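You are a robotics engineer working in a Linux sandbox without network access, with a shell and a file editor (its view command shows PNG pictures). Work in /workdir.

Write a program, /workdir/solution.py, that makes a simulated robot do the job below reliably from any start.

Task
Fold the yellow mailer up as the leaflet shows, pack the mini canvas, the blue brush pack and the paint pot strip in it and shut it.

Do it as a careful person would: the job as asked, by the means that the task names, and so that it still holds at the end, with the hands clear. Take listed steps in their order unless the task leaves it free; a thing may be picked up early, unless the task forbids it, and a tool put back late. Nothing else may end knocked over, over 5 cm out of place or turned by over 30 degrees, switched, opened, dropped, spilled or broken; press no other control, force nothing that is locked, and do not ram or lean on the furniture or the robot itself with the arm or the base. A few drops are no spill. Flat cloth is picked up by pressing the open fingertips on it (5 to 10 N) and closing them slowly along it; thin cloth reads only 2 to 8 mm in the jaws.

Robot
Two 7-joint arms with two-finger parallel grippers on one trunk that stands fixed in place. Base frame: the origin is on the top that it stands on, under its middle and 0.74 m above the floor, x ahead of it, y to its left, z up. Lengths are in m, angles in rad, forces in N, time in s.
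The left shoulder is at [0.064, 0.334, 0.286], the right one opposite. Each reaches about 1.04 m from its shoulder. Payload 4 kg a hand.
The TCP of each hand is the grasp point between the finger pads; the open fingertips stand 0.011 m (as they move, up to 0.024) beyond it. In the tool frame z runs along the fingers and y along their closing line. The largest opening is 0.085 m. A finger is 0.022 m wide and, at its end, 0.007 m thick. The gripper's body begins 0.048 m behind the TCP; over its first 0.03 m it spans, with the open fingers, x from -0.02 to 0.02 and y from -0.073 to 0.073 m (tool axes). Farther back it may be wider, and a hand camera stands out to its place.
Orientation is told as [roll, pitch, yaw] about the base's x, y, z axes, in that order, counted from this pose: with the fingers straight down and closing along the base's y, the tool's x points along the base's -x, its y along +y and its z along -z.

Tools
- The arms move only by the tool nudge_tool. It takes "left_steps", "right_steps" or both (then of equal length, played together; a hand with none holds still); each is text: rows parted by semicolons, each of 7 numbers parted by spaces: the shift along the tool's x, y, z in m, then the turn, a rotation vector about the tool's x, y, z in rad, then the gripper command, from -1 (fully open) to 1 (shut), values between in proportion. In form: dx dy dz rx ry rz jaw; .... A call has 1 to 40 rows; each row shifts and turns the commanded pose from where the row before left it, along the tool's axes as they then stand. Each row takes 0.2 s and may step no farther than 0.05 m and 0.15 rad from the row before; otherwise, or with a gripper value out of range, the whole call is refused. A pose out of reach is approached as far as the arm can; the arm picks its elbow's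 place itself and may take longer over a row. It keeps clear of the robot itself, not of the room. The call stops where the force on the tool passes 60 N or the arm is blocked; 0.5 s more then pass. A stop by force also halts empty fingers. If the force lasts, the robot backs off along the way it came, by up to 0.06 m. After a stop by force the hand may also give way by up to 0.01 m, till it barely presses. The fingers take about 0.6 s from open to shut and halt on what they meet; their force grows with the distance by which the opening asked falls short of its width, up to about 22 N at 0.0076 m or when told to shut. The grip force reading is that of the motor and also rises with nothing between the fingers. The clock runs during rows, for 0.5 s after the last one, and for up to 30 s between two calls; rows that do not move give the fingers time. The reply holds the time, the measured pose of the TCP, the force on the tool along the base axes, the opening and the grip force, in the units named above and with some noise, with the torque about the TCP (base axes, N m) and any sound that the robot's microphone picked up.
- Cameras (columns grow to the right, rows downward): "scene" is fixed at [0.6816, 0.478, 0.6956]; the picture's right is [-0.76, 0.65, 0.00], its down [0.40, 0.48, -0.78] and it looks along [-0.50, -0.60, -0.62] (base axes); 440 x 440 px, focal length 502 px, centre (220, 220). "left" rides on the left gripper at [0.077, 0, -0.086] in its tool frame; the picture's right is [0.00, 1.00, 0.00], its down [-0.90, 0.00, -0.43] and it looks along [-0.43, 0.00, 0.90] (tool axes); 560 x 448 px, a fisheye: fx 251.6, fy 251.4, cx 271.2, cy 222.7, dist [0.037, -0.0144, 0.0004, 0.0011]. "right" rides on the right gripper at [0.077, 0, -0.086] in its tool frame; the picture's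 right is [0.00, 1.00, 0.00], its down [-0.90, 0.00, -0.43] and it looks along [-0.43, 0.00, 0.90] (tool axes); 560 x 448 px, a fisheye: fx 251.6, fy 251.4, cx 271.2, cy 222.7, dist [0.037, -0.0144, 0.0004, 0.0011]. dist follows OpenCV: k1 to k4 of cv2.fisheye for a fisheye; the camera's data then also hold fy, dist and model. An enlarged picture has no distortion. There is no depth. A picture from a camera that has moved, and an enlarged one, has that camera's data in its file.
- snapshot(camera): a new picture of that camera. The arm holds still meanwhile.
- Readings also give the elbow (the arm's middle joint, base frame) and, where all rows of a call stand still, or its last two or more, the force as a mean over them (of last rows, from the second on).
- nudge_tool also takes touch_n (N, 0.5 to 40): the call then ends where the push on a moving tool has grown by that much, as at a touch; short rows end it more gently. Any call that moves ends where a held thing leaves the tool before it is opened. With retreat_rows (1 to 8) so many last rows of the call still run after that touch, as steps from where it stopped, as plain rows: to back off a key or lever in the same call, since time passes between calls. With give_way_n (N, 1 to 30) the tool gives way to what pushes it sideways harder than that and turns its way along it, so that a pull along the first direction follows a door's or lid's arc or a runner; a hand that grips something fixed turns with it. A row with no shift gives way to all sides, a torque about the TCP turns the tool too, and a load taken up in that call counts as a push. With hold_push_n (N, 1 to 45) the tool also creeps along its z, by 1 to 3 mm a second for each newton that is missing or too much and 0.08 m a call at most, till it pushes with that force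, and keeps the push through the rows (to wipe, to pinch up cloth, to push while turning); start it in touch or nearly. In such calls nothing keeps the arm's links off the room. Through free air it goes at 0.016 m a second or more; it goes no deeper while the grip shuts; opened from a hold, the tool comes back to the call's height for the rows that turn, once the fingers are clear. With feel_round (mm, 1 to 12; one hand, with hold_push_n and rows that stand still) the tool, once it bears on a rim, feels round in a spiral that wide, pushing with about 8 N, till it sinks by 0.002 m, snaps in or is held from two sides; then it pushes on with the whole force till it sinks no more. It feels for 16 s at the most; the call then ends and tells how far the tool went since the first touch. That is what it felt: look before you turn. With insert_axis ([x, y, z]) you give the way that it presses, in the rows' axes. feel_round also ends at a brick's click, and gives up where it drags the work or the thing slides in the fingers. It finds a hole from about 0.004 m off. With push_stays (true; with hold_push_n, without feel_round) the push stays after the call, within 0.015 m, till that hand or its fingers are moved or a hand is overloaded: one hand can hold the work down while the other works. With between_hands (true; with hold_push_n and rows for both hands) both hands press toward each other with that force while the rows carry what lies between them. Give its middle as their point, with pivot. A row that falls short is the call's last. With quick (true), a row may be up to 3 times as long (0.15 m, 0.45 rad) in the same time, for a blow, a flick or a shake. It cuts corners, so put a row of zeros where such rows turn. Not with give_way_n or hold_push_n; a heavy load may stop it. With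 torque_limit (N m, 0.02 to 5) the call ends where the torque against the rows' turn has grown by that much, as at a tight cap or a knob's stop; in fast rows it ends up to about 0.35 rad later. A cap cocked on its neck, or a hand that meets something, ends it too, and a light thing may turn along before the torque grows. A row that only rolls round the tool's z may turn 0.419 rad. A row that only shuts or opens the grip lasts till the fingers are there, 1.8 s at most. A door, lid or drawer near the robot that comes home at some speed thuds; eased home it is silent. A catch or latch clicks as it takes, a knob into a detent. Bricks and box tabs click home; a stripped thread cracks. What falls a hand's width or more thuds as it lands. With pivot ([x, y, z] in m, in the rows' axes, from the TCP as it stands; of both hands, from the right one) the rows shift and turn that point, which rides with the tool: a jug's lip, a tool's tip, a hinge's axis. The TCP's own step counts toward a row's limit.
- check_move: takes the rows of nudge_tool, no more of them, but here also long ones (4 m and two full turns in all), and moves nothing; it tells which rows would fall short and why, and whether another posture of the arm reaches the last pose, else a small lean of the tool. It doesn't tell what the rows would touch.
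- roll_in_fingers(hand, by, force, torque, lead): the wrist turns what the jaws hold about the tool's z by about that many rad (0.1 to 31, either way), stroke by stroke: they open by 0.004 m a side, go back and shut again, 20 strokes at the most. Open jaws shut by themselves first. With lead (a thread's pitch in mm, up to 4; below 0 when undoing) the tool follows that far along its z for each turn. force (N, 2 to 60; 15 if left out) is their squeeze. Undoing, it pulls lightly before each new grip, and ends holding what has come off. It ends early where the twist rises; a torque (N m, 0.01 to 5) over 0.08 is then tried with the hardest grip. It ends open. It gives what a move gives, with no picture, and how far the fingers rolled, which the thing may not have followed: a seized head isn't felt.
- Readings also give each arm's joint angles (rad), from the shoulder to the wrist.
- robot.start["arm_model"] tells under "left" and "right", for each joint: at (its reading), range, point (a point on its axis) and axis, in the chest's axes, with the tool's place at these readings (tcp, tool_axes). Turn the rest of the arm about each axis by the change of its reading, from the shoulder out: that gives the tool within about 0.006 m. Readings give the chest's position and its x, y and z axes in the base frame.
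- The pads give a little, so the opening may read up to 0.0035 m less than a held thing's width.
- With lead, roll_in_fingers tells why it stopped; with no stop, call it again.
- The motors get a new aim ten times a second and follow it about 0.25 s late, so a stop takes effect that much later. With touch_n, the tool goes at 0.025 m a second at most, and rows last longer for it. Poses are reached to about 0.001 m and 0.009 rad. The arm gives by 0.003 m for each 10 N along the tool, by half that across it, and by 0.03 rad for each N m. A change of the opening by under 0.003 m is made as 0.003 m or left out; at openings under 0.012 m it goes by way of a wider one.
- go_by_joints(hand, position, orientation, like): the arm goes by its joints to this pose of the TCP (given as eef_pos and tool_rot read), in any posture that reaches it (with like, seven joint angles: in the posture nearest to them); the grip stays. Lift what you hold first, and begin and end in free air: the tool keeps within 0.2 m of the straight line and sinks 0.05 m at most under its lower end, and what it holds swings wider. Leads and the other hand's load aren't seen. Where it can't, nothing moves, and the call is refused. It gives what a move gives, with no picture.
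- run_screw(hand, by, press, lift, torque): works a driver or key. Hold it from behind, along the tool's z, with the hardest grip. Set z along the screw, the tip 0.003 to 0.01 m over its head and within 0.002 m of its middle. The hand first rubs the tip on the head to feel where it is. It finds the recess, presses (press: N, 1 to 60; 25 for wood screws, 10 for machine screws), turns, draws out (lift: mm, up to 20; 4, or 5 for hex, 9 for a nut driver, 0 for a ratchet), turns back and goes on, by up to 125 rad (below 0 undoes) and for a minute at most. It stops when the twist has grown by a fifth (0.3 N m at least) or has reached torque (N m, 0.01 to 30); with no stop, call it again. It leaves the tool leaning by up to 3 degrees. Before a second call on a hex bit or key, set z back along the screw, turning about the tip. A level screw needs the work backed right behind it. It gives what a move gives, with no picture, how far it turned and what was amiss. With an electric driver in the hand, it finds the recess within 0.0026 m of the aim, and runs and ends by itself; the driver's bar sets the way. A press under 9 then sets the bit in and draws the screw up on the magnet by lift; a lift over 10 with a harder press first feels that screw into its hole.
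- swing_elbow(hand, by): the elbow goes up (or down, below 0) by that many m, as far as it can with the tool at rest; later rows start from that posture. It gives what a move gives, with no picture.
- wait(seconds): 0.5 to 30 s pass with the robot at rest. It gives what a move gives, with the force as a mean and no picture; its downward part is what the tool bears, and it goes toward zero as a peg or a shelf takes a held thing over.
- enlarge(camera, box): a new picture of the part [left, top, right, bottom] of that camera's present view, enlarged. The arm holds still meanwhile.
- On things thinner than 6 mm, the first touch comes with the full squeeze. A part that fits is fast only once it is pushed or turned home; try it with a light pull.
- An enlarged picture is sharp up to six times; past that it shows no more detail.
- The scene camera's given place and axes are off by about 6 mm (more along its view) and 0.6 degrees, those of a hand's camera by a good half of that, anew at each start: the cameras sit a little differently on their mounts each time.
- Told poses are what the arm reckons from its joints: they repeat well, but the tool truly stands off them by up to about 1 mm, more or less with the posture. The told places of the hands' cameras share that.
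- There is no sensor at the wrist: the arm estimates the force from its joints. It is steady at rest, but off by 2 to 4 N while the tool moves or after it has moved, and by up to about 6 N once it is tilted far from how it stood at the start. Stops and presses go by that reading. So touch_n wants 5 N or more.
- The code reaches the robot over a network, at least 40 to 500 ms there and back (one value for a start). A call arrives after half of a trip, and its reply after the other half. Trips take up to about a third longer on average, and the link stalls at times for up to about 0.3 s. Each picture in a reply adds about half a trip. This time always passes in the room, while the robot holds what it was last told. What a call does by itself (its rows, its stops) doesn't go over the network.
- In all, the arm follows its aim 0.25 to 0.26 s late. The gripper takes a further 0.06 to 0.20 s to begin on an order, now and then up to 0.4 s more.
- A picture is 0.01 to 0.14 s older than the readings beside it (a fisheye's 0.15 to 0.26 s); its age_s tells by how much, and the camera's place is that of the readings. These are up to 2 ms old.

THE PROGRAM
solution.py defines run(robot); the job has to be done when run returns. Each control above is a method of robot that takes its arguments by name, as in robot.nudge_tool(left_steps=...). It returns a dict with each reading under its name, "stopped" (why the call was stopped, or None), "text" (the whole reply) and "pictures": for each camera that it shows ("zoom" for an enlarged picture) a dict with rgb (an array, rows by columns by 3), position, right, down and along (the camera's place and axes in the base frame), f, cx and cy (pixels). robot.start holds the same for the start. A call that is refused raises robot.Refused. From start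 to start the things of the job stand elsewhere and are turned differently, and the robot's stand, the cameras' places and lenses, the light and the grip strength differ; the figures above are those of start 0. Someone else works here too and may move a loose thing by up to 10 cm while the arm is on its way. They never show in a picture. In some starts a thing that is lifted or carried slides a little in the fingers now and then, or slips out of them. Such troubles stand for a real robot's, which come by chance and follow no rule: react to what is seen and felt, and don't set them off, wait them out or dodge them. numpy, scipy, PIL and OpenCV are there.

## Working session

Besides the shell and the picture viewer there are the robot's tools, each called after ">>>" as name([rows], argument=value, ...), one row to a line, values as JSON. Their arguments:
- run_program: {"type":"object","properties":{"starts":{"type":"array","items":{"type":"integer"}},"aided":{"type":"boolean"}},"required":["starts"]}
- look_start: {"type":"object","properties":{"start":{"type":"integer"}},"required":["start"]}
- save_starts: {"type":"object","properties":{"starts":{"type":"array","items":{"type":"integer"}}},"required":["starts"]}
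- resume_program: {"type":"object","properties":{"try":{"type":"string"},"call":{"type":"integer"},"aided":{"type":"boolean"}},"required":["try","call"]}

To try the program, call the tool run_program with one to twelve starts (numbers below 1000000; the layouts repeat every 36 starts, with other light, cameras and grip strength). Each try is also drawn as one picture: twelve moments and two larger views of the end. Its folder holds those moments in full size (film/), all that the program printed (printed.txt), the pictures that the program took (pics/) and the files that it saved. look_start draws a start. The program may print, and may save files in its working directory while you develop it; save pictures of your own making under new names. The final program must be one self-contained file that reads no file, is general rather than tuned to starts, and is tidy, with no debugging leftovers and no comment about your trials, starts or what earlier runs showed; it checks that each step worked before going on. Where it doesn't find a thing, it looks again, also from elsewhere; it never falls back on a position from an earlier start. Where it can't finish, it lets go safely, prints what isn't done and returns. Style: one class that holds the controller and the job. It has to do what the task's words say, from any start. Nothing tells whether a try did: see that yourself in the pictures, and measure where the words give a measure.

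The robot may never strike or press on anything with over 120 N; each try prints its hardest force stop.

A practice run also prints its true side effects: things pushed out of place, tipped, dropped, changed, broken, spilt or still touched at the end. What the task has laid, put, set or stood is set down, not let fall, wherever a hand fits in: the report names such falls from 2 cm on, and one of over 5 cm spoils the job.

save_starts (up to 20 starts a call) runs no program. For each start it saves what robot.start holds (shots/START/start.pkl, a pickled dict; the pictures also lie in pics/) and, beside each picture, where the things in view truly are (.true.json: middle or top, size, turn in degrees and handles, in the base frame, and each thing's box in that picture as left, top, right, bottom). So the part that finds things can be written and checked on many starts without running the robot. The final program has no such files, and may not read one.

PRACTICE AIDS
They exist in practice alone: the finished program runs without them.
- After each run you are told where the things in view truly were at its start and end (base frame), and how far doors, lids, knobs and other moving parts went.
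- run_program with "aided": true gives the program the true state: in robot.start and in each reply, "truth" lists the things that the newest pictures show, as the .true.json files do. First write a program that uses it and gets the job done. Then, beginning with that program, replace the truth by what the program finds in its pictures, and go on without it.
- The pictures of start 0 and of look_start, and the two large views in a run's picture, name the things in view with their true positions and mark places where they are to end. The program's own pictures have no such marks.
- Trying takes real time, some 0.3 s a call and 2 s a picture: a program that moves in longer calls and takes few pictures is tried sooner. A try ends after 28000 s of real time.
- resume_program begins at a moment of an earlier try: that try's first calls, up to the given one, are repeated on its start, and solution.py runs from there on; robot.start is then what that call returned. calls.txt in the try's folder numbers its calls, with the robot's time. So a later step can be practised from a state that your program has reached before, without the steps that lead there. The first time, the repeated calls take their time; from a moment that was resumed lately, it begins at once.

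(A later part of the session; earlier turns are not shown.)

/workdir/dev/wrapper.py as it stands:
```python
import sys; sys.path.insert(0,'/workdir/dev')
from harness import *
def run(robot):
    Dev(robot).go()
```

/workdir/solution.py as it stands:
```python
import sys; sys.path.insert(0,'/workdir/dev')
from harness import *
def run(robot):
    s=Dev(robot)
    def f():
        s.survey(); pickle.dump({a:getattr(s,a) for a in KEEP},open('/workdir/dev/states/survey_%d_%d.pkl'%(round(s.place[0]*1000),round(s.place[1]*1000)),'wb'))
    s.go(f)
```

```bash
cd /workdir; mkdir -p dev/v64; cp dev/job.py dev/v64/job.py; cp dev/wrapper.py solution.py
```

```text
(no output)
```

>>> run_program(starts=[114,129,105,125,108,110,111,117,126,127,128,130], aided=true)

```text
start 114: the program ran to its end; ended at 1020 s after 570 calls; force stops 0; side effects: none; picture: runs/064_start114/film.png
truly, at the start (base frame, m): yellow mailer middle [0.179, 0.148, 0.002], turned -115.0 degrees; mini canvas middle [0.085, -0.186, 0.008], turned -38.0 degrees; yellow mailer inside top [0.183, 0.147, 0.003], turned -115.0 degrees; blue brush pack middle [0.095, 0.701, 0.008], turned -152.0 degrees; paint pot strip middle [0.21, -0.187, 0.009], turned 110.0 degrees; leaflet middle [0.394, 0.645, 0.133], turned -103.0 degrees; yellow mailer lid middle [0.362, 0.064, 0.002], turned to -0.0 degrees (shut 90.0, open 0.0); yellow mailer tuck flap middle [0.45, 0.023, 0.002], turned to -0.0 degrees (shut 90.0, open 0.0); yellow mailer back wall middle [0.272, 0.106, 0.002], turned to -0.0 degrees (shut 90.0, open 0.0); yellow mailer right lid wing middle [0.312, -0.046, 0.002], turned to 0.0 degrees (shut 90.0, open 0.0); yellow mailer left lid wing middle [0.413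, 0.173, 0.002], turned to 0.0 degrees (shut 90.0, open 0.0); yellow mailer right back ear middle [0.216, -0.011, 0.002], turned to 0.0 degrees (shut 90.0, open 0.0); yellow mailer left back ear middle [0.325, 0.223, 0.002], turned to 0.0 degrees (shut 90.0, open 0.0); yellow mailer right outer wall middle [0.12, 0.02, 0.002], turned to -0.0 degrees (shut 90.0, open 0.0); yellow mailer left outer wall middle [0.239, 0.276, 0.002], turned to -0.0 degrees (shut 90.0, open 0.0); yellow mailer right wall top middle [0.103, -0.017, 0.002], turned to 0.0 degrees (shut 90.0, open 0.0)
truly, at the end (base frame, m): leaflet middle [0.414, -0.722, 0.133], turned -90.0 degrees; yellow mailer left wall top middle [0.299, -0.344, 0.077], turned to 88.7 degrees (shut 90.0, open 0.0); yellow mailer right wall top middle [0.296, -0.143, 0.077], turned to 90.9 degrees (shut 90.0, open 0.0); yellow mailer left outer wall middle [0.299, -0.347, 0.039], turned to 89.6 degrees (shut 90.0, open 0.0); yellow mailer right outer wall middle [0.296, -0.14, 0.039], turned to 89.6 degrees (shut 90.0, open 0.0); yellow mailer left lid wing middle [0.297, -0.332, 0.046], turned to 96.9 degrees (shut 90.0, open 0.0); yellow mailer left inner wall middle [0.299, -0.34, 0.04], turned to 90.7 degrees (shut 90.0, open 0.0); yellow mailer right lid wing middle [0.295, -0.155, 0.046], turned to 96.3 degrees (shut 90.0, open 0.0); yellow mailer right inner wall middle [0.296, -0.147, 0.039], turned to 88.5 degrees (shut 90.0, open 0.0); yellow mailer lid middle [0.297, -0.244, 0.074], turned to 91.2 degrees (shut 90.0, open 0.0); yellow mailer front wall middle [0.362, -0.243, 0.039], turned to 89.4 degrees (shut 90.0, open 0.0); yellow mailer tuck flap middle [0.359, -0.243, 0.038], turned to 88.5 degrees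 (shut 90.0, open 0.0); canvas ledge middle [0.094, -0.635, 0.011], turned -180.0 degrees; yellow mailer back wall middle [0.234, -0.245, 0.039], turned to 90.9 degrees (shut 90.0, open 0.0)
truly, parts that move: yellow mailer lid turns from 90 (shut) to 0 (open) degrees: -0 at the start, -53.8 to 91.2 on the way, 91.2 at the end; yellow mailer tuck flap turns from 90 (shut) to 0 (open) degrees: -0 at the start, -0.4 to 111.3 on the way, 88.5 at the end; yellow mailer back wall turns from 90 (shut) to 0 (open) degrees: -0 at the start, -0.3 to 90.9 on the way, 90.9 at the end; yellow mailer right lid wing turns from 90 (shut) to 0 (open) degrees: 0 at the start, 0 to 167.9 on the way, 96.3 at the end; yellow mailer left lid wing turns from 90 (shut) to 0 (open) degrees: 0 at the start, -1.1 to 169.1 on the way, 96.9 at the end; yellow mailer right back ear turns from 90 (shut) to 0 (open) degrees: 0 at the start, 0 to 164.9 on the way, 89.6 at the end; yellow mailer left back ear turns from 90 (shut) to 0 (open) degrees: 0 at the start, 0 to 165.5 on the way, 89.6 at the end; yellow mailer right outer wall turns from 90 (shut) to 0 (open) degrees: -0 at the start, -0 to 90.4 on the way, 89.6 at the end

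start 129: the program ran to its end; ended at 1009 s after 546 calls; force stops 0; side effects: none; picture: runs/064_start129/film.png
truly, at the start (base frame, m): yellow mailer middle [0.143, 0.145, 0.002], turned -83.0 degrees; mini canvas middle [0.243, -0.201, 0.008], turned -85.0 degrees; yellow mailer inside top [0.147, 0.145, 0.003], turned -83.0 degrees; blue brush pack middle [0.037, 0.636, 0.008], turned 31.0 degrees; paint pot strip middle [0.027, -0.145, 0.009], turned 134.0 degrees; leaflet middle [0.411, 0.619, 0.133], turned -100.0 degrees; yellow mailer right lid wing middle [0.358, 0.05, 0.002], turned to 0.0 degrees (shut 90.0, open 0.0); yellow mailer lid middle [0.343, 0.169, 0.002], turned to -0.0 degrees (shut 90.0, open 0.0); yellow mailer right back ear middle [0.258, 0.029, 0.002], turned to 0.0 degrees (shut 90.0, open 0.0); yellow mailer tuck flap middle [0.439, 0.18, 0.002], turned to -0.0 degrees (shut 90.0, open 0.0); yellow mailer back wall middle [0.244, 0.157, 0.002], turned to -0.0 degrees (shut 90.0, open 0.0); yellow mailer right outer wall middle [0.16, 0.005, 0.002], turned to -0.0 degrees (shut 90.0, open 0.0); yellow mailer right wall top middle [0.165, -0.036, 0.002], turned to 0.0 degrees (shut 90.0, open 0.0); yellow mailer left lid wing middle [0.329, 0.288, 0.002], turned to 0.0 degrees (shut 90.0, open 0.0); yellow mailer right inner wall middle [0.17, -0.076, 0.002], turned to 0.0 degrees (shut 90.0, open 0.0); yellow mailer left back ear middle [0.227, 0.285, 0.002], turned to 0.0 degrees (shut 90.0, open 0.0)
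truly, at the end (base frame, m): leaflet middle [0.413, -0.72, 0.133], turned -90.0 degrees; yellow mailer right wall top middle [0.294, -0.143, 0.077], turned to 90.6 degrees (shut 90.0, open 0.0); yellow mailer left wall top middle [0.292, -0.343, 0.077], turned to 89.3 degrees (shut 90.0, open 0.0); yellow mailer right outer wall middle [0.294, -0.14, 0.039], turned to 89.6 degrees (shut 90.0, open 0.0); yellow mailer left outer wall middle [0.292, -0.347, 0.039], turned to 89.6 degrees (shut 90.0, open 0.0); yellow mailer right lid wing middle [0.293, -0.155, 0.046], turned to 97.8 degrees (shut 90.0, open 0.0); yellow mailer right inner wall middle [0.294, -0.147, 0.039], turned to 88.9 degrees (shut 90.0, open 0.0); yellow mailer left inner wall middle [0.292, -0.339, 0.04], turned to 90.1 degrees (shut 90.0, open 0.0); yellow mailer left lid wing middle [0.291, -0.331, 0.046], turned to 98.8 degrees (shut 90.0, open 0.0); yellow mailer lid middle [0.293, -0.243, 0.074], turned to 91.2 degrees (shut 90.0, open 0.0); yellow mailer front wall middle [0.357, -0.244, 0.039], turned to 89.4 degrees (shut 90.0, open 0.0); canvas ledge middle [0.094, -0.635, 0.011], turned -180.0 degrees; yellow mailer back wall middle [0.23, -0.242, 0.039], turned to 90.9 degrees (shut 90.0, open 0.0)
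truly, parts that move: yellow mailer right lid wing turns from 90 (shut) to 0 (open) degrees: 0 at the start, 0 to 170.8 on the way, 97.8 at the end; yellow mailer lid turns from 90 (shut) to 0 (open) degrees: -0 at the start, -53.6 to 91.2 on the way, 91.2 at the end; yellow mailer right back ear turns from 90 (shut) to 0 (open) degrees: 0 at the start, 0 to 165.8 on the way, 89.6 at the end; yellow mailer tuck flap turns from 90 (shut) to 0 (open) degrees: -0 at the start, -0.7 to 111.3 on the way, 88.5 at the end; yellow mailer back wall turns from 90 (shut) to 0 (open) degrees: -0 at the start, -0.2 to 90.9 on the way, 90.9 at the end; yellow mailer right outer wall turns from 90 (shut) to 0 (open) degrees: -0 at the start, -0 to 90.4 on the way, 89.6 at the end; yellow mailer right wall top turns from 90 (shut) to 0 (open) degrees: 0 at the start, -0.1 to 91.2 on the way, 90.6 at the end; yellow mailer left lid wing turns from 90 (shut) to 0 (open) degrees: 0 at the start, 0 to 172 on the way, 98.8 at the end

start 105: the program ran to its end; ended at 1181 s after 543 calls; force stops 0; side effects: none; picture: runs/064_start105/film.png
truly, at the start (base frame, m): yellow mailer middle [0.163, -0.169, 0.002], turned -88.0 degrees; mini canvas middle [0.348, -0.404, 0.008], turned 148.0 degrees; yellow mailer inside top [0.167, -0.169, 0.003], turned -88.0 degrees; blue brush pack middle [0.215, 0.231, 0.008], turned 123.0 degrees; paint pot strip middle [0.07, -0.551, 0.009], turned -44.0 degrees; yellow mailer tuck flap middle [0.461, -0.16, 0.002], turned to -0.0 degrees (shut 90.0, open 0.0); yellow mailer left lid wing middle [0.361, -0.043, 0.002], turned to 0.0 degrees (shut 90.0, open 0.0); yellow mailer lid middle [0.365, -0.163, 0.002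], turned to -0.0 degrees (shut 90.0, open 0.0); yellow mailer left back ear middle [0.259, -0.037, 0.002], turned to 0.0 degrees (shut 90.0, open 0.0); yellow mailer back wall middle [0.265, -0.166, 0.002], turned to -0.0 degrees (shut 90.0, open 0.0); yellow mailer right lid wing middle [0.369, -0.283, 0.002], turned to 0.0 degrees (shut 90.0, open 0.0); yellow mailer right back ear middle [0.268, -0.295, 0.002], turned to 0.0 degrees (shut 90.0, open 0.0); yellow mailer left outer wall middle [0.159, -0.029, 0.002], turned to -0.0 degrees (shut 90.0, open 0.0); yellow mailer right inner wall middle [0.171, -0.391, 0.002], turned to 0.0 degrees (shut 90.0, open 0.0); yellow mailer left wall top middle [0.157, 0.012, 0.002], turned to 0.0 degrees (shut 90.0, open 0.0); yellow mailer right wall top middle [0.17, -0.351, 0.002], turned to 0.0 degrees (shut 90.0, open 0.0)
truly, at the end (base frame, m): yellow mailer right wall top middle [0.3, -0.139, 0.077], turned to 90.9 degrees (shut 90.0, open 0.0); yellow mailer left wall top middle [0.297, -0.339, 0.076], turned to 91.2 degrees (shut 90.0, open 0.0); leaflet middle [0.435, 0.295, 0.133], turned -86.0 degrees; yellow mailer right outer wall middle [0.3, -0.136, 0.039], turned to 89.7 degrees (shut 90.0, open 0.0); yellow mailer left outer wall middle [0.297, -0.343, 0.039], turned to 89.6 degrees (shut 90.0, open 0.0); yellow mailer right lid wing middle [0.298, -0.151, 0.046], turned to 98.0 degrees (shut 90.0, open 0.0); yellow mailer right inner wall middle [0.3, -0.143, 0.039], turned to 88.6 degrees (shut 90.0, open 0.0); yellow mailer left lid wing middle [0.296, -0.327, 0.046], turned to 97.5 degrees (shut 90.0, open 0.0); yellow mailer left inner wall middle [0.297, -0.336, 0.039], turned to 88.3 degrees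 (shut 90.0, open 0.0); yellow mailer lid middle [0.298, -0.239, 0.074], turned to 91.4 degrees (shut 90.0, open 0.0); yellow mailer front wall middle [0.363, -0.24, 0.039], turned to 89.6 degrees (shut 90.0, open 0.0); yellow mailer tuck flap middle [0.36, -0.24, 0.038], turned to 88.3 degrees (shut 90.0, open 0.0); yellow mailer back wall middle [0.235, -0.238, 0.039], turned to 90.7 degrees (shut 90.0, open 0.0)
truly, parts that move: yellow mailer tuck flap turns from 90 (shut) to 0 (open) degrees: -0 at the start, -0.7 to 111.5 on the way, 88.3 at the end; yellow mailer left lid wing turns from 90 (shut) to 0 (open) degrees: 0 at the start, 0 to 168.5 on the way, 97.5 at the end; yellow mailer lid turns from 90 (shut) to 0 (open) degrees: -0 at the start, -54.5 to 91.4 on the way, 91.4 at the end; yellow mailer left back ear turns from 90 (shut) to 0 (open) degrees: 0 at the start, 0 to 164.9 on the way, 89.6 at the end; yellow mailer back wall turns from 90 (shut) to 0 (open) degrees: -0 at the start, -0.1 to 90.7 on the way, 90.7 at the end; yellow mailer right lid wing turns from 90 (shut) to 0 (open) degrees: 0 at the start, 0 to 169.2 on the way, 98 at the end; yellow mailer right back ear turns from 90 (shut) to 0 (open) degrees: 0 at the start, 0 to 165 on the way, 89.7 at the end; yellow mailer left outer wall turns from 90 (shut) to 0 (open) degrees: -0 at the start, -0 to 90.1 on the way, 89.6 at the end

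start 125: the program ran to its end; ended at 1170 s after 536 calls; force stops 0; side effects: none; picture: runs/064_start125/film.png
truly, at the start (base frame, m): yellow mailer middle [0.233, 0.075, 0.002], turned -102.0 degrees; mini canvas middle [0.311, -0.285, 0.008], turned -124.0 degrees; yellow mailer inside top [0.237, 0.075, 0.003], turned -102.0 degrees; blue brush pack middle [0.171, 0.428, 0.008], turned -88.0 degrees; paint pot strip middle [0.04, -0.167, 0.009], turned -41.0 degrees; leaflet middle [0.5, 0.453, 0.133], turned -92.0 degrees; yellow mailer right lid wing middle [0.406, -0.083, 0.002], turned to 0.0 degrees (shut 90.0, open 0.0); yellow mailer left lid wing middle [0.455, 0.153, 0.002], turned to 0.0 degrees (shut 90.0, open 0.0); yellow mailer right back ear middle [0.305, -0.071, 0.002], turned to 0.0 degrees (shut 90.0, open 0.0); yellow mailer left back ear middle [0.357, 0.181, 0.002], turned to 0.0 degrees (shut 90.0, open 0.0); yellow mailer lid middle [0.43, 0.035, 0.002], turned to -0.0 degrees (shut 90.0, open 0.0); yellow mailer tuck flap middle [0.525, 0.016, 0.002], turned to -0.0 degrees (shut 90.0, open 0.0); yellow mailer left inner wall middle [0.278, 0.293, 0.002], turned to 0.0 degrees (shut 90.0, open 0.0); yellow mailer back wall middle [0.333, 0.055, 0.002], turned to -0.0 degrees (shut 90.0, open 0.0); yellow mailer left wall top middle [0.269, 0.253, 0.002], turned to 0.0 degrees (shut 90.0, open 0.0); yellow mailer left outer wall middle [0.261, 0.213, 0.002], turned to -0.0 degrees (shut 90.0, open 0.0)
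truly, at the end (base frame, m): yellow mailer right wall top middle [0.302, -0.142, 0.077], turned to 89.7 degrees (shut 90.0, open 0.0); yellow mailer left wall top middle [0.301, -0.343, 0.077], turned to 89.8 degrees (shut 90.0, open 0.0); yellow mailer right outer wall middle [0.302, -0.139, 0.039], turned to 89.6 degrees (shut 90.0, open 0.0); yellow mailer left outer wall middle [0.301, -0.346, 0.039], turned to 89.6 degrees (shut 90.0, open 0.0); yellow mailer right inner wall middle [0.302, -0.146, 0.04], turned to 89.8 degrees (shut 90.0, open 0.0); yellow mailer right lid wing middle [0.301, -0.155, 0.046], turned to 99.0 degrees (shut 90.0, open 0.0); yellow mailer left lid wing middle [0.3, -0.33, 0.046], turned to 98.0 degrees (shut 90.0, open 0.0); yellow mailer left inner wall middle [0.301, -0.339, 0.04], turned to 89.7 degrees (shut 90.0, open 0.0); yellow mailer lid middle [0.302, -0.242, 0.074], turned to 91.2 degrees (shut 90.0, open 0.0); yellow mailer front wall middle [0.366, -0.243, 0.039], turned to 89.4 degrees (shut 90.0, open 0.0); leaflet middle [0.463, -0.87, 0.133], turned -90.0 degrees; yellow mailer back wall middle [0.239, -0.242, 0.039], turned to 90.9 degrees (shut 90.0, open 0.0); leaflet middle [0.53, 0.398, 0.133], turned -95.0 degrees
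truly, parts that move: yellow mailer right lid wing turns from 90 (shut) to 0 (open) degrees: 0 at the start, 0 to 171.5 on the way, 99 at the end; yellow mailer left lid wing turns from 90 (shut) to 0 (open) degrees: 0 at the start, 0 to 170.6 on the way, 98 at the end; yellow mailer right back ear turns from 90 (shut) to 0 (open) degrees: 0 at the start, 0 to 161.5 on the way, 89.6 at the end; yellow mailer left back ear turns from 90 (shut) to 0 (open) degrees: 0 at the start, 0 to 164.4 on the way, 89.6 at the end; yellow mailer lid turns from 90 (shut) to 0 (open) degrees: -0 at the start, -54.3 to 91.2 on the way, 91.2 at the end; yellow mailer tuck flap turns from 90 (shut) to 0 (open) degrees: -0 at the start, -0.4 to 111.8 on the way, 88.5 at the end; yellow mailer left inner wall turns from 90 (shut) to 0 (open) degrees: 0 at the start, 0 to 123.2 on the way, 89.7 at the end; yellow mailer back wall turns from 90 (shut) to 0 (open) degrees: -0 at the start, -0.6 to 90.9 on the way, 90.9 at the end

start 108: the program ran to its end; ended at 912 s after 502 calls; force stops 0; side effects: none; picture: runs/064_start108/film.png
truly, at the start (base frame, m): yellow mailer middle [0.253, -0.16, 0.002], turned 97.0 degrees; mini canvas middle [0.065, 0.102, 0.008], turned 143.0 degrees; yellow mailer inside top [0.249, -0.16, 0.003], turned 97.0 degrees; blue brush pack middle [0.238, -0.532, 0.008], turned -179.0 degrees; paint pot strip middle [0.295, 0.196, 0.009], turned -57.0 degrees; yellow mailer right front ear middle [0.336, -0.019, 0.002], turned to -0.0 degrees (shut 90.0, open 0.0); yellow mailer front wall middle [0.353, -0.147, 0.002], turned to 0.0 degrees (shut 90.0, open 0.0); yellow mailer right outer wall middle [0.235, -0.02,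 0.002], turned to -0.0 degrees (shut 90.0, open 0.0); yellow mailer right wall top middle [0.23, 0.021, 0.002], turned to 0.0 degrees (shut 90.0, open 0.0); yellow mailer right inner wall middle [0.225, 0.061, 0.002], turned to 0.0 degrees (shut 90.0, open 0.0); yellow mailer left front ear middle [0.368, -0.275, 0.002], turned to -0.0 degrees (shut 90.0, open 0.0); yellow mailer right back ear middle [0.137, -0.045, 0.002], turned to 0.0 degrees (shut 90.0, open 0.0); yellow mailer back wall middle [0.152, -0.173, 0.002], turned to -0.0 degrees (shut 90.0, open 0.0); yellow mailer left outer wall middle [0.271, -0.3, 0.002], turned to -0.0 degrees (shut 90.0, open 0.0); yellow mailer left inner wall middle [0.281, -0.38, 0.002], turned to 0.0 degrees (shut 90.0, open 0.0); yellow mailer left wall top middle [0.276, -0.34, 0.002], turned to 0.0 degrees (shut 90.0, open 0.0)
truly, at the end (base frame, m): yellow mailer right wall top middle [0.295, -0.14, 0.077], turned to 89.5 degrees (shut 90.0, open 0.0); yellow mailer left wall top middle [0.293, -0.341, 0.076], turned to 92.1 degrees (shut 90.0, open 0.0); yellow mailer right outer wall middle [0.295, -0.137, 0.039], turned to 89.6 degrees (shut 90.0, open 0.0); yellow mailer left outer wall middle [0.293, -0.344, 0.039], turned to 89.6 degrees (shut 90.0, open 0.0); yellow mailer right lid wing middle [0.294, -0.152, 0.046], turned to 97.1 degrees (shut 90.0, open 0.0); yellow mailer right inner wall middle [0.295, -0.144, 0.04], turned to 89.9 degrees (shut 90.0, open 0.0); yellow mailer left lid wing middle [0.292, -0.329, 0.046], turned to 97.6 degrees (shut 90.0, open 0.0); yellow mailer left inner wall middle [0.293, -0.337, 0.039], turned to 87.4 degrees (shut 90.0, open 0.0); yellow mailer lid middle [0.294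, -0.241, 0.074], turned to 91.2 degrees (shut 90.0, open 0.0); yellow mailer front wall middle [0.358, -0.241, 0.039], turned to 89.4 degrees (shut 90.0, open 0.0); yellow mailer tuck flap middle [0.355, -0.241, 0.038], turned to 88.5 degrees (shut 90.0, open 0.0); yellow mailer back wall middle [0.231, -0.24, 0.039], turned to 91.0 degrees (shut 90.0, open 0.0)
truly, parts that move: yellow mailer right front ear turns from 90 (shut) to 0 (open) degrees: -0 at the start, -27 to 155.9 on the way, 89.7 at the end; yellow mailer front wall turns from 90 (shut) to 0 (open) degrees: 0 at the start, 0 to 146.3 on the way, 89.4 at the end; yellow mailer right outer wall turns from 90 (shut) to 0 (open) degrees: -0 at the start, -0 to 90.4 on the way, 89.6 at the end; yellow mailer right wall top turns from 90 (shut) to 0 (open) degrees: 0 at the start, -0.1 to 90 on the way, 89.5 at the end; yellow mailer right inner wall turns from 90 (shut) to 0 (open) degrees: 0 at the start, -0.1 to 108.5 on the way, 89.9 at the end; yellow mailer left front ear turns from 90 (shut) to 0 (open) degrees: -0 at the start, -27 to 156.4 on the way, 89.6 at the end; yellow mailer right back ear turns from 90 (shut) to 0 (open) degrees: 0 at the start, 0 to 164.1 on the way, 89.6 at the end; yellow mailer back wall turns from 90 (shut) to 0 (open) degrees: -0 at the start, -0 to 91 on the way, 91 at the end

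start 110: the program ran to its end; ended at 831 s after 455 calls; force stops 0; side effects: none; picture: runs/064_start110/film.png
truly, at the start (base frame, m): yellow mailer middle [0.271, -0.117, 0.002], turned 106.0 degrees; mini canvas middle [0.079, 0.137, 0.008], turned 119.0 degrees; yellow mailer inside top [0.268, -0.118, 0.003], turned 106.0 degrees; blue brush pack middle [0.281, -0.58, 0.008], turned 30.0 degrees; paint pot strip middle [0.34, 0.204, 0.009], turned -103.0 degrees; yellow mailer left inner wall middle [0.332, -0.331, 0.002], turned to 0.0 degrees (shut 90.0, open 0.0); yellow mailer left wall top middle [0.321, -0.292, 0.002], turned to 0.0 degrees (shut 90.0, open 0.0); yellow mailer left front ear middle [0.403, -0.214, 0.002], turned to -0.0 degrees (shut 90.0, open 0.0); yellow mailer left outer wall middle [0.31, -0.253, 0.002], turned to -0.0 degrees (shut 90.0, open 0.0); yellow mailer front wall middle [0.369, -0.09, 0.002], turned to 0.0 degrees (shut 90.0, open 0.0); yellow mailer left back ear middle [0.21, -0.269, 0.002], turned to 0.0 degrees (shut 90.0, open 0.0); yellow mailer right front ear middle [0.333, 0.034, 0.002], turned to -0.0 degrees (shut 90.0, open 0.0); yellow mailer left lid wing middle [0.11, -0.288, 0.002], turned to 0.0 degrees (shut 90.0, open 0.0); yellow mailer right outer wall middle [0.233, 0.018, 0.002], turned to -0.0 degrees (shut 90.0, open 0.0); yellow mailer back wall middle [0.174, -0.145, 0.002], turned to -0.0 degrees (shut 90.0, open 0.0); yellow mailer right wall top middle [0.222, 0.058, 0.002], turned to 0.0 degrees (shut 90.0, open 0.0)
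truly, at the end (base frame, m): yellow mailer middle [0.292, -0.239, 0.002], turned 90.0 degrees; yellow mailer right wall top middle [0.292, -0.139, 0.077], turned to 87.8 degrees (shut 90.0, open 0.0); yellow mailer left wall top middle [0.293, -0.339, 0.076], turned to 91.4 degrees (shut 90.0, open 0.0); yellow mailer right outer wall middle [0.292, -0.135, 0.039], turned to 89.6 degrees (shut 90.0, open 0.0); yellow mailer left outer wall middle [0.293, -0.342, 0.039], turned to 89.6 degrees (shut 90.0, open 0.0); yellow mailer right lid wing middle [0.291, -0.15, 0.046], turned to 96.9 degrees (shut 90.0, open 0.0); yellow mailer right inner wall middle [0.292, -0.143, 0.04], turned to 91.7 degrees (shut 90.0, open 0.0); yellow mailer left lid wing middle [0.292, -0.327, 0.046], turned to 97.4 degrees (shut 90.0, open 0.0); yellow mailer left inner wall middle [0.293, -0.335, 0.039], turned to 88.1 degrees (shut 90.0, open 0.0); yellow mailer lid middle [0.292, -0.239, 0.074], turned to 91.2 degrees (shut 90.0, open 0.0); yellow mailer front wall middle [0.357, -0.239, 0.039], turned to 89.4 degrees (shut 90.0, open 0.0); yellow mailer tuck flap middle [0.354, -0.239, 0.038], turned to 88.5 degrees (shut 90.0, open 0.0); yellow mailer back wall middle [0.229, -0.239, 0.039], turned to 91.0 degrees (shut 90.0, open 0.0)
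truly, parts that move: yellow mailer left inner wall turns from 90 (shut) to 0 (open) degrees: 0 at the start, 0 to 109.5 on the way, 88.1 at the end; yellow mailer left wall top turns from 90 (shut) to 0 (open) degrees: 0 at the start, 0 to 92.7 on the way, 91.4 at the end; yellow mailer left front ear turns from 90 (shut) to 0 (open) degrees: -0 at the start, -26 to 157 on the way, 89.6 at the end; yellow mailer left outer wall turns from 90 (shut) to 0 (open) degrees: -0 at the start, -0 to 90.8 on the way, 89.6 at the end; yellow mailer front wall turns from 90 (shut) to 0 (open) degrees: 0 at the start, 0 to 146 on the way, 89.4 at the end; yellow mailer left back ear turns from 90 (shut) to 0 (open) degrees: 0 at the start, 0 to 165.6 on the way, 89.6 at the end; yellow mailer right front ear turns from 90 (shut) to 0 (open) degrees: -0 at the start, -26 to 156.1 on the way, 89.7 at the end; yellow mailer left lid wing turns from 90 (shut) to 0 (open) degrees: 0 at the start, 0 to 169.7 on the way, 97.4 at the end

start 111: the program ran to its end; ended at 858 s after 470 calls; force stops 0; side effects: none; picture: runs/064_start111/film.png
truly, at the start (base frame, m): yellow mailer middle [0.242, -0.097, 0.002], turned 121.0 degrees; mini canvas middle [0.134, 0.215, 0.008], turned -150.0 degrees; yellow mailer inside top [0.239, -0.099, 0.003], turned 121.0 degrees; blue brush pack middle [0.189, -0.602, 0.008], turned 57.0 degrees; paint pot strip middle [0.236, 0.23, 0.009], turned -94.0 degrees; yellow mailer front wall middle [0.329, -0.045, 0.002], turned to 0.0 degrees (shut 90.0, open 0.0); yellow mailer right front ear middle [0.262, 0.065, 0.002], turned to -0.0 degrees (shut 90.0, open 0.0); yellow mailer left front ear middle [0.394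, -0.156, 0.002], turned to -0.0 degrees (shut 90.0, open 0.0); yellow mailer right outer wall middle [0.17, 0.024, 0.002], turned to -0.0 degrees (shut 90.0, open 0.0); yellow mailer left outer wall middle [0.315, -0.218, 0.002], turned to -0.0 degrees (shut 90.0, open 0.0); yellow mailer right wall top middle [0.149, 0.059, 0.002], turned to 0.0 degrees (shut 90.0, open 0.0); yellow mailer left wall top middle [0.336, -0.253, 0.002], turned to 0.0 degrees (shut 90.0, open 0.0); yellow mailer right inner wall middle [0.128, 0.093, 0.002], turned to 0.0 degrees (shut 90.0, open 0.0); yellow mailer back wall middle [0.155, -0.149, 0.002], turned to -0.0 degrees (shut 90.0, open 0.0); yellow mailer right back ear middle [0.09, -0.038, 0.002], turned to 0.0 degrees (shut 90.0, open 0.0); yellow mailer left inner wall middle [0.357, -0.287, 0.002], turned to 0.0 degrees (shut 90.0, open 0.0)
truly, at the end (base frame, m): yellow mailer middle [0.297, -0.24, 0.002], turned 90.0 degrees; yellow mailer right wall top middle [0.297, -0.14, 0.076], turned to 92.0 degrees (shut 90.0, open 0.0); yellow mailer left wall top middle [0.297, -0.341, 0.077], turned to 90.0 degrees (shut 90.0, open 0.0); yellow mailer right outer wall middle [0.297, -0.137, 0.039], turned to 89.7 degrees (shut 90.0, open 0.0); yellow mailer left outer wall middle [0.297, -0.344, 0.039], turned to 89.6 degrees (shut 90.0, open 0.0); yellow mailer right lid wing middle [0.296, -0.153, 0.046], turned to 98.6 degrees (shut 90.0, open 0.0); yellow mailer right inner wall middle [0.297, -0.144, 0.039], turned to 87.4 degrees (shut 90.0, open 0.0); yellow mailer left lid wing middle [0.296, -0.329, 0.046], turned to 97.1 degrees (shut 90.0, open 0.0); yellow mailer left inner wall middle [0.297, -0.337, 0.04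], turned to 89.5 degrees (shut 90.0, open 0.0); yellow mailer lid middle [0.297, -0.24, 0.074], turned to 91.1 degrees (shut 90.0, open 0.0); yellow mailer front wall middle [0.362, -0.24, 0.039], turned to 89.3 degrees (shut 90.0, open 0.0); yellow mailer tuck flap middle [0.359, -0.24, 0.038], turned to 88.5 degrees (shut 90.0, open 0.0); yellow mailer back wall middle [0.234, -0.241, 0.039], turned to 91.0 degrees (shut 90.0, open 0.0)
truly, parts that move: yellow mailer front wall turns from 90 (shut) to 0 (open) degrees: 0 at the start, 0 to 145.2 on the way, 89.3 at the end; yellow mailer right front ear turns from 90 (shut) to 0 (open) degrees: -0 at the start, -23.8 to 156.1 on the way, 89.7 at the end; yellow mailer left front ear turns from 90 (shut) to 0 (open) degrees: -0 at the start, -23.8 to 156.9 on the way, 89.6 at the end; yellow mailer right outer wall turns from 90 (shut) to 0 (open) degrees: -0 at the start, -0 to 90.4 on the way, 89.7 at the end; yellow mailer left outer wall turns from 90 (shut) to 0 (open) degrees: -0 at the start, -0 to 90.3 on the way, 89.6 at the end; yellow mailer right wall top turns from 90 (shut) to 0 (open) degrees: 0 at the start, 0 to 92.8 on the way, 92 at the end; yellow mailer left wall top turns from 90 (shut) to 0 (open) degrees: 0 at the start, -0.1 to 91.7 on the way, 90 at the end; yellow mailer right inner wall turns from 90 (shut) to 0 (open) degrees: 0 at the start, 0 to 110.1 on the way, 87.4 at the end

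start 117: the program ran to its end; ended at 1012 s after 512 calls; force stops 0; side effects: none; picture: runs/064_start117/film.png
truly, at the start (base frame, m): yellow mailer middle [0.2, -0.123, 0.002], turned 115.0 degrees; mini canvas middle [0.199, 0.202, 0.008], turned 70.0 degrees; yellow mailer inside top [0.197, -0.125, 0.003], turned 115.0 degrees; blue brush pack middle [0.268, -0.564, 0.008], turned 125.0 degrees; paint pot strip middle [0.369, 0.169, 0.009], turned -100.0 degrees; yellow mailer front wall middle [0.292, -0.081, 0.002], turned to 0.0 degrees (shut 90.0, open 0.0); yellow mailer left inner wall middle [0.293, -0.325, 0.002], turned to 0.0 degrees (shut 90.0, open 0.0); yellow mailer right front ear middle [0.237, 0.036, 0.002], turned to -0.0 degrees (shut 90.0, open 0.0); yellow mailer left wall top middle [0.277, -0.288, 0.002], turned to 0.0 degrees (shut 90.0, open 0.0); yellow mailer left front ear middle [0.345, -0.198, 0.002], turned to -0.0 degrees (shut 90.0, open 0.0); yellow mailer left outer wall middle [0.259, -0.251, 0.002], turned to -0.0 degrees (shut 90.0, open 0.0); yellow mailer right outer wall middle [0.141, 0.005, 0.002], turned to -0.0 degrees (shut 90.0, open 0.0); yellow mailer left back ear middle [0.163, -0.282, 0.002], turned to 0.0 degrees (shut 90.0, open 0.0); yellow mailer right wall top middle [0.124, 0.042, 0.002], turned to 0.0 degrees (shut 90.0, open 0.0); yellow mailer right inner wall middle [0.107, 0.078, 0.002], turned to 0.0 degrees (shut 90.0, open 0.0)
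truly, at the end (base frame, m): yellow mailer left wall top middle [0.3, -0.342, 0.077], turned to 89.4 degrees (shut 90.0, open 0.0); yellow mailer right wall top middle [0.299, -0.141, 0.077], turned to 90.1 degrees (shut 90.0, open 0.0); yellow mailer left outer wall middle [0.3, -0.345, 0.039], turned to 89.6 degrees (shut 90.0, open 0.0); yellow mailer right outer wall middle [0.299, -0.138, 0.039], turned to 89.6 degrees (shut 90.0, open 0.0); yellow mailer left inner wall middle [0.3, -0.338, 0.04], turned to 90.0 degrees (shut 90.0, open 0.0); yellow mailer left lid wing middle [0.299, -0.33, 0.046], turned to 98.2 degrees (shut 90.0, open 0.0); yellow mailer right inner wall middle [0.299, -0.145, 0.04], turned to 89.4 degrees (shut 90.0, open 0.0); yellow mailer right lid wing middle [0.298, -0.154, 0.046], turned to 98.3 degrees (shut 90.0, open 0.0); yellow mailer lid middle [0.299, -0.242, 0.074], turned to 91.2 degrees (shut 90.0, open 0.0); yellow mailer front wall middle [0.364, -0.241, 0.039], turned to 89.4 degrees (shut 90.0, open 0.0); yellow mailer tuck flap middle [0.361, -0.241, 0.038], turned to 88.5 degrees (shut 90.0, open 0.0); yellow mailer back wall middle [0.236, -0.242, 0.039], turned to 90.9 degrees (shut 90.0, open 0.0)
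truly, parts that move: yellow mailer front wall turns from 90 (shut) to 0 (open) degrees: 0 at the start, 0 to 145.1 on the way, 89.4 at the end; yellow mailer left inner wall turns from 90 (shut) to 0 (open) degrees: 0 at the start, 0 to 122.7 on the way, 90 at the end; yellow mailer right front ear turns from 90 (shut) to 0 (open) degrees: -0 at the start, -23.6 to 156.4 on the way, 89.7 at the end; yellow mailer left wall top turns from 90 (shut) to 0 (open) degrees: 0 at the start, 0 to 91.4 on the way, 89.4 at the end; yellow mailer left front ear turns from 90 (shut) to 0 (open) degrees: -0 at the start, -23.6 to 156.2 on the way, 89.6 at the end; yellow mailer left outer wall turns from 90 (shut) to 0 (open) degrees: -0 at the start, -0 to 90.4 on the way, 89.6 at the end; yellow mailer right outer wall turns from 90 (shut) to 0 (open) degrees: -0 at the start, -0 to 90.3 on the way, 89.6 at the end; yellow mailer left back ear turns from 90 (shut) to 0 (open) degrees: 0 at the start, 0 to 165.6 on the way, 89.6 at the end

start 126: the program ran to its end; ended at 985 s after 480 calls; force stops 0; side effects: none; picture: runs/064_start126/film.png
truly, at the start (base frame, m): yellow mailer middle [0.214, -0.145, 0.002], turned 100.0 degrees; mini canvas middle [0.014, 0.2, 0.008], turned -51.0 degrees; yellow mailer inside top [0.21, -0.145, 0.003], turned 100.0 degrees; blue brush pack middle [0.266, -0.554, 0.008], turned 155.0 degrees; paint pot strip middle [0.281, 0.181, 0.009], turned 167.0 degrees; yellow mailer left inner wall middle [0.252, -0.363, 0.002], turned to 0.0 degrees (shut 90.0, open 0.0); yellow mailer right front ear middle [0.291, -0.001, 0.002], turned to -0.0 degrees (shut 90.0, open 0.0); yellow mailer front wall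 middle [0.314, -0.127, 0.002], turned to 0.0 degrees (shut 90.0, open 0.0); yellow mailer left front ear middle [0.335, -0.255, 0.002], turned to -0.0 degrees (shut 90.0, open 0.0); yellow mailer left wall top middle [0.245, -0.324, 0.002], turned to 0.0 degrees (shut 90.0, open 0.0); yellow mailer left outer wall middle [0.238, -0.283, 0.002], turned to -0.0 degrees (shut 90.0, open 0.0)
truly, at the end (base frame, m): yellow mailer middle [0.294, -0.24, 0.002], turned 91.0 degrees; yellow mailer right wall top middle [0.293, -0.14, 0.077], turned to 90.0 degrees (shut 90.0, open 0.0); yellow mailer left wall top middle [0.295, -0.34, 0.076], turned to 91.1 degrees (shut 90.0, open 0.0); yellow mailer right front ear middle [0.328, -0.139, 0.038], turned to 89.7 degrees (shut 90.0, open 0.0); yellow mailer right outer wall middle [0.293, -0.136, 0.039], turned to 89.6 degrees (shut 90.0, open 0.0); yellow mailer left outer wall middle [0.295, -0.343, 0.039], turned to 89.6 degrees (shut 90.0, open 0.0); yellow mailer right lid wing middle [0.292, -0.152, 0.046], turned to 97.6 degrees (shut 90.0, open 0.0); yellow mailer right inner wall middle [0.293, -0.144, 0.04], turned to 89.5 degrees (shut 90.0, open 0.0); yellow mailer left lid wing middle [0.294, -0.328, 0.046], turned to 97.5 degrees (shut 90.0, open 0.0); yellow mailer left inner wall middle [0.295, -0.336, 0.039], turned to 88.4 degrees (shut 90.0, open 0.0); yellow mailer lid middle [0.294, -0.24, 0.074], turned to 91.2 degrees (shut 90.0, open 0.0); yellow mailer front wall middle [0.358, -0.239, 0.039], turned to 89.4 degrees (shut 90.0, open 0.0); yellow mailer tuck flap middle [0.355, -0.239, 0.038], turned to 88.4 degrees (shut 90.0, open 0.0); yellow mailer back wall middle [0.231, -0.241, 0.039],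 turned to 90.9 degrees (shut 90.0, open 0.0)
truly, parts that move: yellow mailer left inner wall turns from 90 (shut) to 0 (open) degrees: 0 at the start, 0 to 109.8 on the way, 88.4 at the end; yellow mailer right front ear turns from 90 (shut) to 0 (open) degrees: -0 at the start, -27.3 to 155.9 on the way, 89.7 at the end; yellow mailer front wall turns from 90 (shut) to 0 (open) degrees: 0 at the start, 0 to 146.4 on the way, 89.4 at the end; yellow mailer left front ear turns from 90 (shut) to 0 (open) degrees: -0 at the start, -27.3 to 155.8 on the way, 89.6 at the end; yellow mailer left wall top turns from 90 (shut) to 0 (open) degrees: 0 at the start, 0 to 93.1 on the way, 91.1 at the end; yellow mailer left outer wall turns from 90 (shut) to 0 (open) degrees: -0 at the start, -0 to 90.3 on the way, 89.6 at the end; yellow mailer left back ear turns from 90 (shut) to 0 (open) degrees: 0 at the start, 0 to 164.4 on the way, 89.6 at the end; yellow mailer right inner wall turns from 90 (shut) to 0 (open) degrees: 0 at the start, 0 to 106.4 on the way, 89.5 at the end

start 127: the program ran to its end; ended at 887 s after 467 calls; force stops 0; side effects: none; picture: runs/064_start127/film.png
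truly, at the start (base frame, m): yellow mailer middle [0.353, -0.167, 0.002], turned 97.0 degrees; mini canvas middle [0.088, 0.072, 0.008], turned -94.0 degrees; yellow mailer inside top [0.349, -0.168, 0.003], turned 97.0 degrees; blue brush pack middle [0.246, -0.636, 0.008], turned -137.0 degrees; paint pot strip middle [0.355, 0.215, 0.009], turned 149.0 degrees; yellow mailer right front ear middle [0.437, -0.027, 0.002], turned to -0.0 degrees (shut 90.0, open 0.0); yellow mailer left inner wall middle [0.38, -0.388, 0.002], turned to 0.0 degrees (shut 90.0, open 0.0); yellow mailer left wall top middle [0.375, -0.348, 0.002], turned to 0.0 degrees (shut 90.0, open 0.0); yellow mailer front wall middle [0.454, -0.155, 0.002], turned to 0.0 degrees (shut 90.0, open 0.0); yellow mailer left outer wall middle [0.37, -0.307, 0.002], turned to -0.0 degrees (shut 90.0, open 0.0); yellow mailer left front ear middle [0.468, -0.283, 0.002], turned to -0.0 degrees (shut 90.0, open 0.0); yellow mailer right outer wall middle [0.336, -0.027, 0.002], turned to -0.0 degrees (shut 90.0, open 0.0); yellow mailer right wall top middle [0.331, 0.013, 0.002], turned to 0.0 degrees (shut 90.0, open 0.0); yellow mailer right inner wall middle [0.327, 0.053, 0.002], turned to 0.0 degrees (shut 90.0, open 0.0); yellow mailer left back ear middle [0.269, -0.307, 0.002], turned to 0.0 degrees (shut 90.0, open 0.0); yellow mailer left lid wing middle [0.167, -0.311, 0.002], turned to 0.0 degrees (shut 90.0, open 0.0)
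truly, at the end (base frame, m): yellow mailer left wall top middle [0.298, -0.34, 0.077], turned to 89.4 degrees (shut 90.0, open 0.0); yellow mailer right wall top middle [0.301, -0.139, 0.077], turned to 90.5 degrees (shut 90.0, open 0.0); yellow mailer left front ear middle [0.334, -0.34, 0.038], turned to 89.6 degrees (shut 90.0, open 0.0); yellow mailer left outer wall middle [0.298, -0.343, 0.039], turned to 89.6 degrees (shut 90.0, open 0.0); yellow mailer right outer wall middle [0.301, -0.136, 0.039], turned to 89.6 degrees (shut 90.0, open 0.0); yellow mailer left inner wall middle [0.298, -0.336, 0.04], turned to 90.1 degrees (shut 90.0, open 0.0); yellow mailer left lid wing middle [0.297, -0.327, 0.046], turned to 99.1 degrees (shut 90.0, open 0.0); yellow mailer right lid wing middle [0.3, -0.152, 0.046], turned to 98.3 degrees (shut 90.0, open 0.0); yellow mailer right inner wall middle [0.301, -0.143, 0.04], turned to 89.0 degrees (shut 90.0, open 0.0); yellow mailer lid middle [0.299, -0.239, 0.074], turned to 91.2 degrees (shut 90.0, open 0.0); yellow mailer front wall middle [0.364, -0.24, 0.039], turned to 89.4 degrees (shut 90.0, open 0.0); yellow mailer tuck flap middle [0.361, -0.24, 0.038], turned to 88.5 degrees (shut 90.0, open 0.0); leaflet middle [0.017, -0.617, 0.133], turned 94.0 degrees; yellow mailer back wall middle [0.236, -0.239, 0.039], turned to 90.9 degrees (shut 90.0, open 0.0)
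truly, parts that move: yellow mailer right front ear turns from 90 (shut) to 0 (open) degrees: -0 at the start, -24.7 to 156.2 on the way, 89.6 at the end; yellow mailer left inner wall turns from 90 (shut) to 0 (open) degrees: 0 at the start, 0 to 122.9 on the way, 90.1 at the end; yellow mailer left wall top turns from 90 (shut) to 0 (open) degrees: 0 at the start, 0 to 91.3 on the way, 89.4 at the end; yellow mailer front wall turns from 90 (shut) to 0 (open) degrees: 0 at the start, 0 to 145.5 on the way, 89.4 at the end; yellow mailer left outer wall turns from 90 (shut) to 0 (open) degrees: -0 at the start, -0 to 90.4 on the way, 89.6 at the end; yellow mailer left front ear turns from 90 (shut) to 0 (open) degrees: -0 at the start, -24.7 to 156.6 on the way, 89.6 at the end; yellow mailer right outer wall turns from 90 (shut) to 0 (open) degrees: -0 at the start, -0 to 90.4 on the way, 89.6 at the end; yellow mailer right wall top turns from 90 (shut) to 0 (open) degrees: 0 at the start, -0.1 to 91.4 on the way, 90.5 at the end

start 128: the program ran to its end; ended at 1033 s after 532 calls; force stops 0; side effects: none; picture: runs/064_start128/film.png
truly, at the start (base frame, m): yellow mailer middle [0.211, -0.254, 0.002], turned 107.0 degrees; mini canvas middle [0.254, 0.013, 0.008], turned 117.0 degrees; yellow mailer inside top [0.207, -0.255, 0.003], turned 107.0 degrees; blue brush pack middle [0.214, -0.649, 0.008], turned 41.0 degrees; paint pot strip middle [0.298, 0.125, 0.009], turned 19.0 degrees; yellow mailer left inner wall middle [0.275, -0.466, 0.002], turned to 0.0 degrees (shut 90.0, open 0.0); yellow mailer left front ear middle [0.344, -0.348, 0.002], turned to -0.0 degrees (shut 90.0, open 0.0); yellow mailer left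 wall top middle [0.263, -0.428, 0.002], turned to 0.0 degrees (shut 90.0, open 0.0); yellow mailer left outer wall middle [0.251, -0.389, 0.002], turned to -0.0 degrees (shut 90.0, open 0.0); yellow mailer left back ear middle [0.152, -0.406, 0.002], turned to 0.0 degrees (shut 90.0, open 0.0); yellow mailer front wall middle [0.308, -0.225, 0.002], turned to 0.0 degrees (shut 90.0, open 0.0); yellow mailer right front ear middle [0.269, -0.101, 0.002], turned to -0.0 degrees (shut 90.0, open 0.0)
truly, at the end (base frame, m): yellow mailer middle [0.295, -0.24, 0.002], turned 90.0 degrees; yellow mailer right wall top middle [0.294, -0.14, 0.077], turned to 90.0 degrees (shut 90.0, open 0.0); yellow mailer left wall top middle [0.295, -0.341, 0.077], turned to 90.5 degrees (shut 90.0, open 0.0); yellow mailer right outer wall middle [0.294, -0.137, 0.039], turned to 89.6 degrees (shut 90.0, open 0.0); yellow mailer left outer wall middle [0.295, -0.344, 0.039], turned to 89.6 degrees (shut 90.0, open 0.0); yellow mailer right inner wall middle [0.294, -0.144, 0.04], turned to 89.4 degrees (shut 90.0, open 0.0); yellow mailer right lid wing middle [0.293, -0.153, 0.046], turned to 98.5 degrees (shut 90.0, open 0.0); yellow mailer left lid wing middle [0.294, -0.329, 0.046], turned to 97.0 degrees (shut 90.0, open 0.0); yellow mailer left inner wall middle [0.295, -0.337, 0.04], turned to 88.9 degrees (shut 90.0, open 0.0); yellow mailer lid middle [0.294, -0.24, 0.074], turned to 91.2 degrees (shut 90.0, open 0.0); yellow mailer front wall middle [0.359, -0.24, 0.039], turned to 89.4 degrees (shut 90.0, open 0.0); yellow mailer tuck flap middle [0.356, -0.24, 0.038], turned to 88.5 degrees (shut 90.0, open 0.0); yellow mailer back wall middle [0.231, -0.241, 0.039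], turned to 90.9 degrees (shut 90.0, open 0.0)
truly, parts that move: yellow mailer left inner wall turns from 90 (shut) to 0 (open) degrees: 0 at the start, 0 to 110 on the way, 88.9 at the end; yellow mailer left front ear turns from 90 (shut) to 0 (open) degrees: -0 at the start, -25.4 to 156 on the way, 89.6 at the end; yellow mailer left wall top turns from 90 (shut) to 0 (open) degrees: 0 at the start, 0 to 92.2 on the way, 90.5 at the end; yellow mailer left outer wall turns from 90 (shut) to 0 (open) degrees: -0 at the start, -0 to 90.3 on the way, 89.6 at the end; yellow mailer left back ear turns from 90 (shut) to 0 (open) degrees: 0 at the start, 0 to 166.9 on the way, 89.6 at the end; yellow mailer front wall turns from 90 (shut) to 0 (open) degrees: 0 at the start, 0 to 145.8 on the way, 89.4 at the end; yellow mailer right front ear turns from 90 (shut) to 0 (open) degrees: -0 at the start, -25.4 to 155.9 on the way, 89.7 at the end; yellow mailer left lid wing turns from 90 (shut) to 0 (open) degrees: 0 at the start, 0 to 168.5 on the way, 97 at the end

start 130: the program ran to its end; ended at 912 s after 464 calls; force stops 0; side effects: none; picture: runs/064_start130/film.png
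truly, at the start (base frame, m): yellow mailer middle [0.264, -0.244, 0.002], turned 106.0 degrees; mini canvas middle [0.351, 0.011, 0.008], turned 66.0 degrees; yellow mailer inside top [0.26, -0.245, 0.003], turned 106.0 degrees; blue brush pack middle [0.271, -0.658, 0.008], turned -1.0 degrees; paint pot strip middle [0.117, 0.09, 0.009], turned -129.0 degrees; yellow mailer left inner wall middle [0.323, -0.458, 0.002], turned to 0.0 degrees (shut 90.0, open 0.0); yellow mailer left wall top middle [0.312, -0.419, 0.002], turned to 0.0 degrees (shut 90.0, open 0.0); yellow mailer left front ear middle [0.395, -0.341, 0.002], turned to -0.0 degrees (shut 90.0, open 0.0); yellow mailer left outer wall middle [0.301, -0.379, 0.002], turned to -0.0 degrees (shut 90.0, open 0.0); yellow mailer right front ear middle [0.326, -0.093, 0.002], turned to -0.0 degrees (shut 90.0, open 0.0); yellow mailer left back ear middle [0.202, -0.395, 0.002], turned to 0.0 degrees (shut 90.0, open 0.0); yellow mailer front wall middle [0.361, -0.216, 0.002], turned to 0.0 degrees (shut 90.0, open 0.0)
truly, at the end (base frame, m): yellow mailer middle [0.295, -0.241, 0.002], turned 91.0 degrees; yellow mailer left wall top middle [0.296, -0.341, 0.076], turned to 92.8 degrees (shut 90.0, open 0.0); yellow mailer right wall top middle [0.293, -0.141, 0.077], turned to 90.4 degrees (shut 90.0, open 0.0); yellow mailer left outer wall middle [0.296, -0.344, 0.039], turned to 89.7 degrees (shut 90.0, open 0.0); yellow mailer right outer wall middle [0.293, -0.137, 0.039], turned to 89.7 degrees (shut 90.0, open 0.0); yellow mailer left lid wing middle [0.295, -0.329, 0.046], turned to 98.5 degrees (shut 90.0, open 0.0); yellow mailer left inner wall middle [0.296, -0.337, 0.039], turned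 to 86.6 degrees (shut 90.0, open 0.0); yellow mailer right lid wing middle [0.292, -0.152, 0.046], turned to 97.1 degrees (shut 90.0, open 0.0); yellow mailer right inner wall middle [0.293, -0.144, 0.04], turned to 89.0 degrees (shut 90.0, open 0.0); yellow mailer lid middle [0.294, -0.241, 0.074], turned to 91.2 degrees (shut 90.0, open 0.0); yellow mailer front wall middle [0.359, -0.24, 0.039], turned to 89.4 degrees (shut 90.0, open 0.0); yellow mailer tuck flap middle [0.356, -0.24, 0.038], turned to 88.4 degrees (shut 90.0, open 0.0); yellow mailer back wall middle [0.231, -0.242, 0.039], turned to 90.9 degrees (shut 90.0, open 0.0)
truly, parts that move: yellow mailer left inner wall turns from 90 (shut) to 0 (open) degrees: 0 at the start, 0 to 109.9 on the way, 86.6 at the end; yellow mailer left wall top turns from 90 (shut) to 0 (open) degrees: 0 at the start, 0 to 93.5 on the way, 92.8 at the end; yellow mailer left front ear turns from 90 (shut) to 0 (open) degrees: -0 at the start, -24.5 to 156.1 on the way, 89.6 at the end; yellow mailer left outer wall turns from 90 (shut) to 0 (open) degrees: -0 at the start, -0 to 90.3 on the way, 89.7 at the end; yellow mailer right front ear turns from 90 (shut) to 0 (open) degrees: -0 at the start, -24.5 to 156.4 on the way, 89.8 at the end; yellow mailer left back ear turns from 90 (shut) to 0 (open) degrees: 0 at the start, 0 to 165.6 on the way, 89.6 at the end; yellow mailer front wall turns from 90 (shut) to 0 (open) degrees: 0 at the start, 0 to 145.5 on the way, 89.4 at the end; yellow mailer left lid wing turns from 90 (shut) to 0 (open) degrees: 0 at the start, 0 to 171.1 on the way, 98.5 at the end
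```

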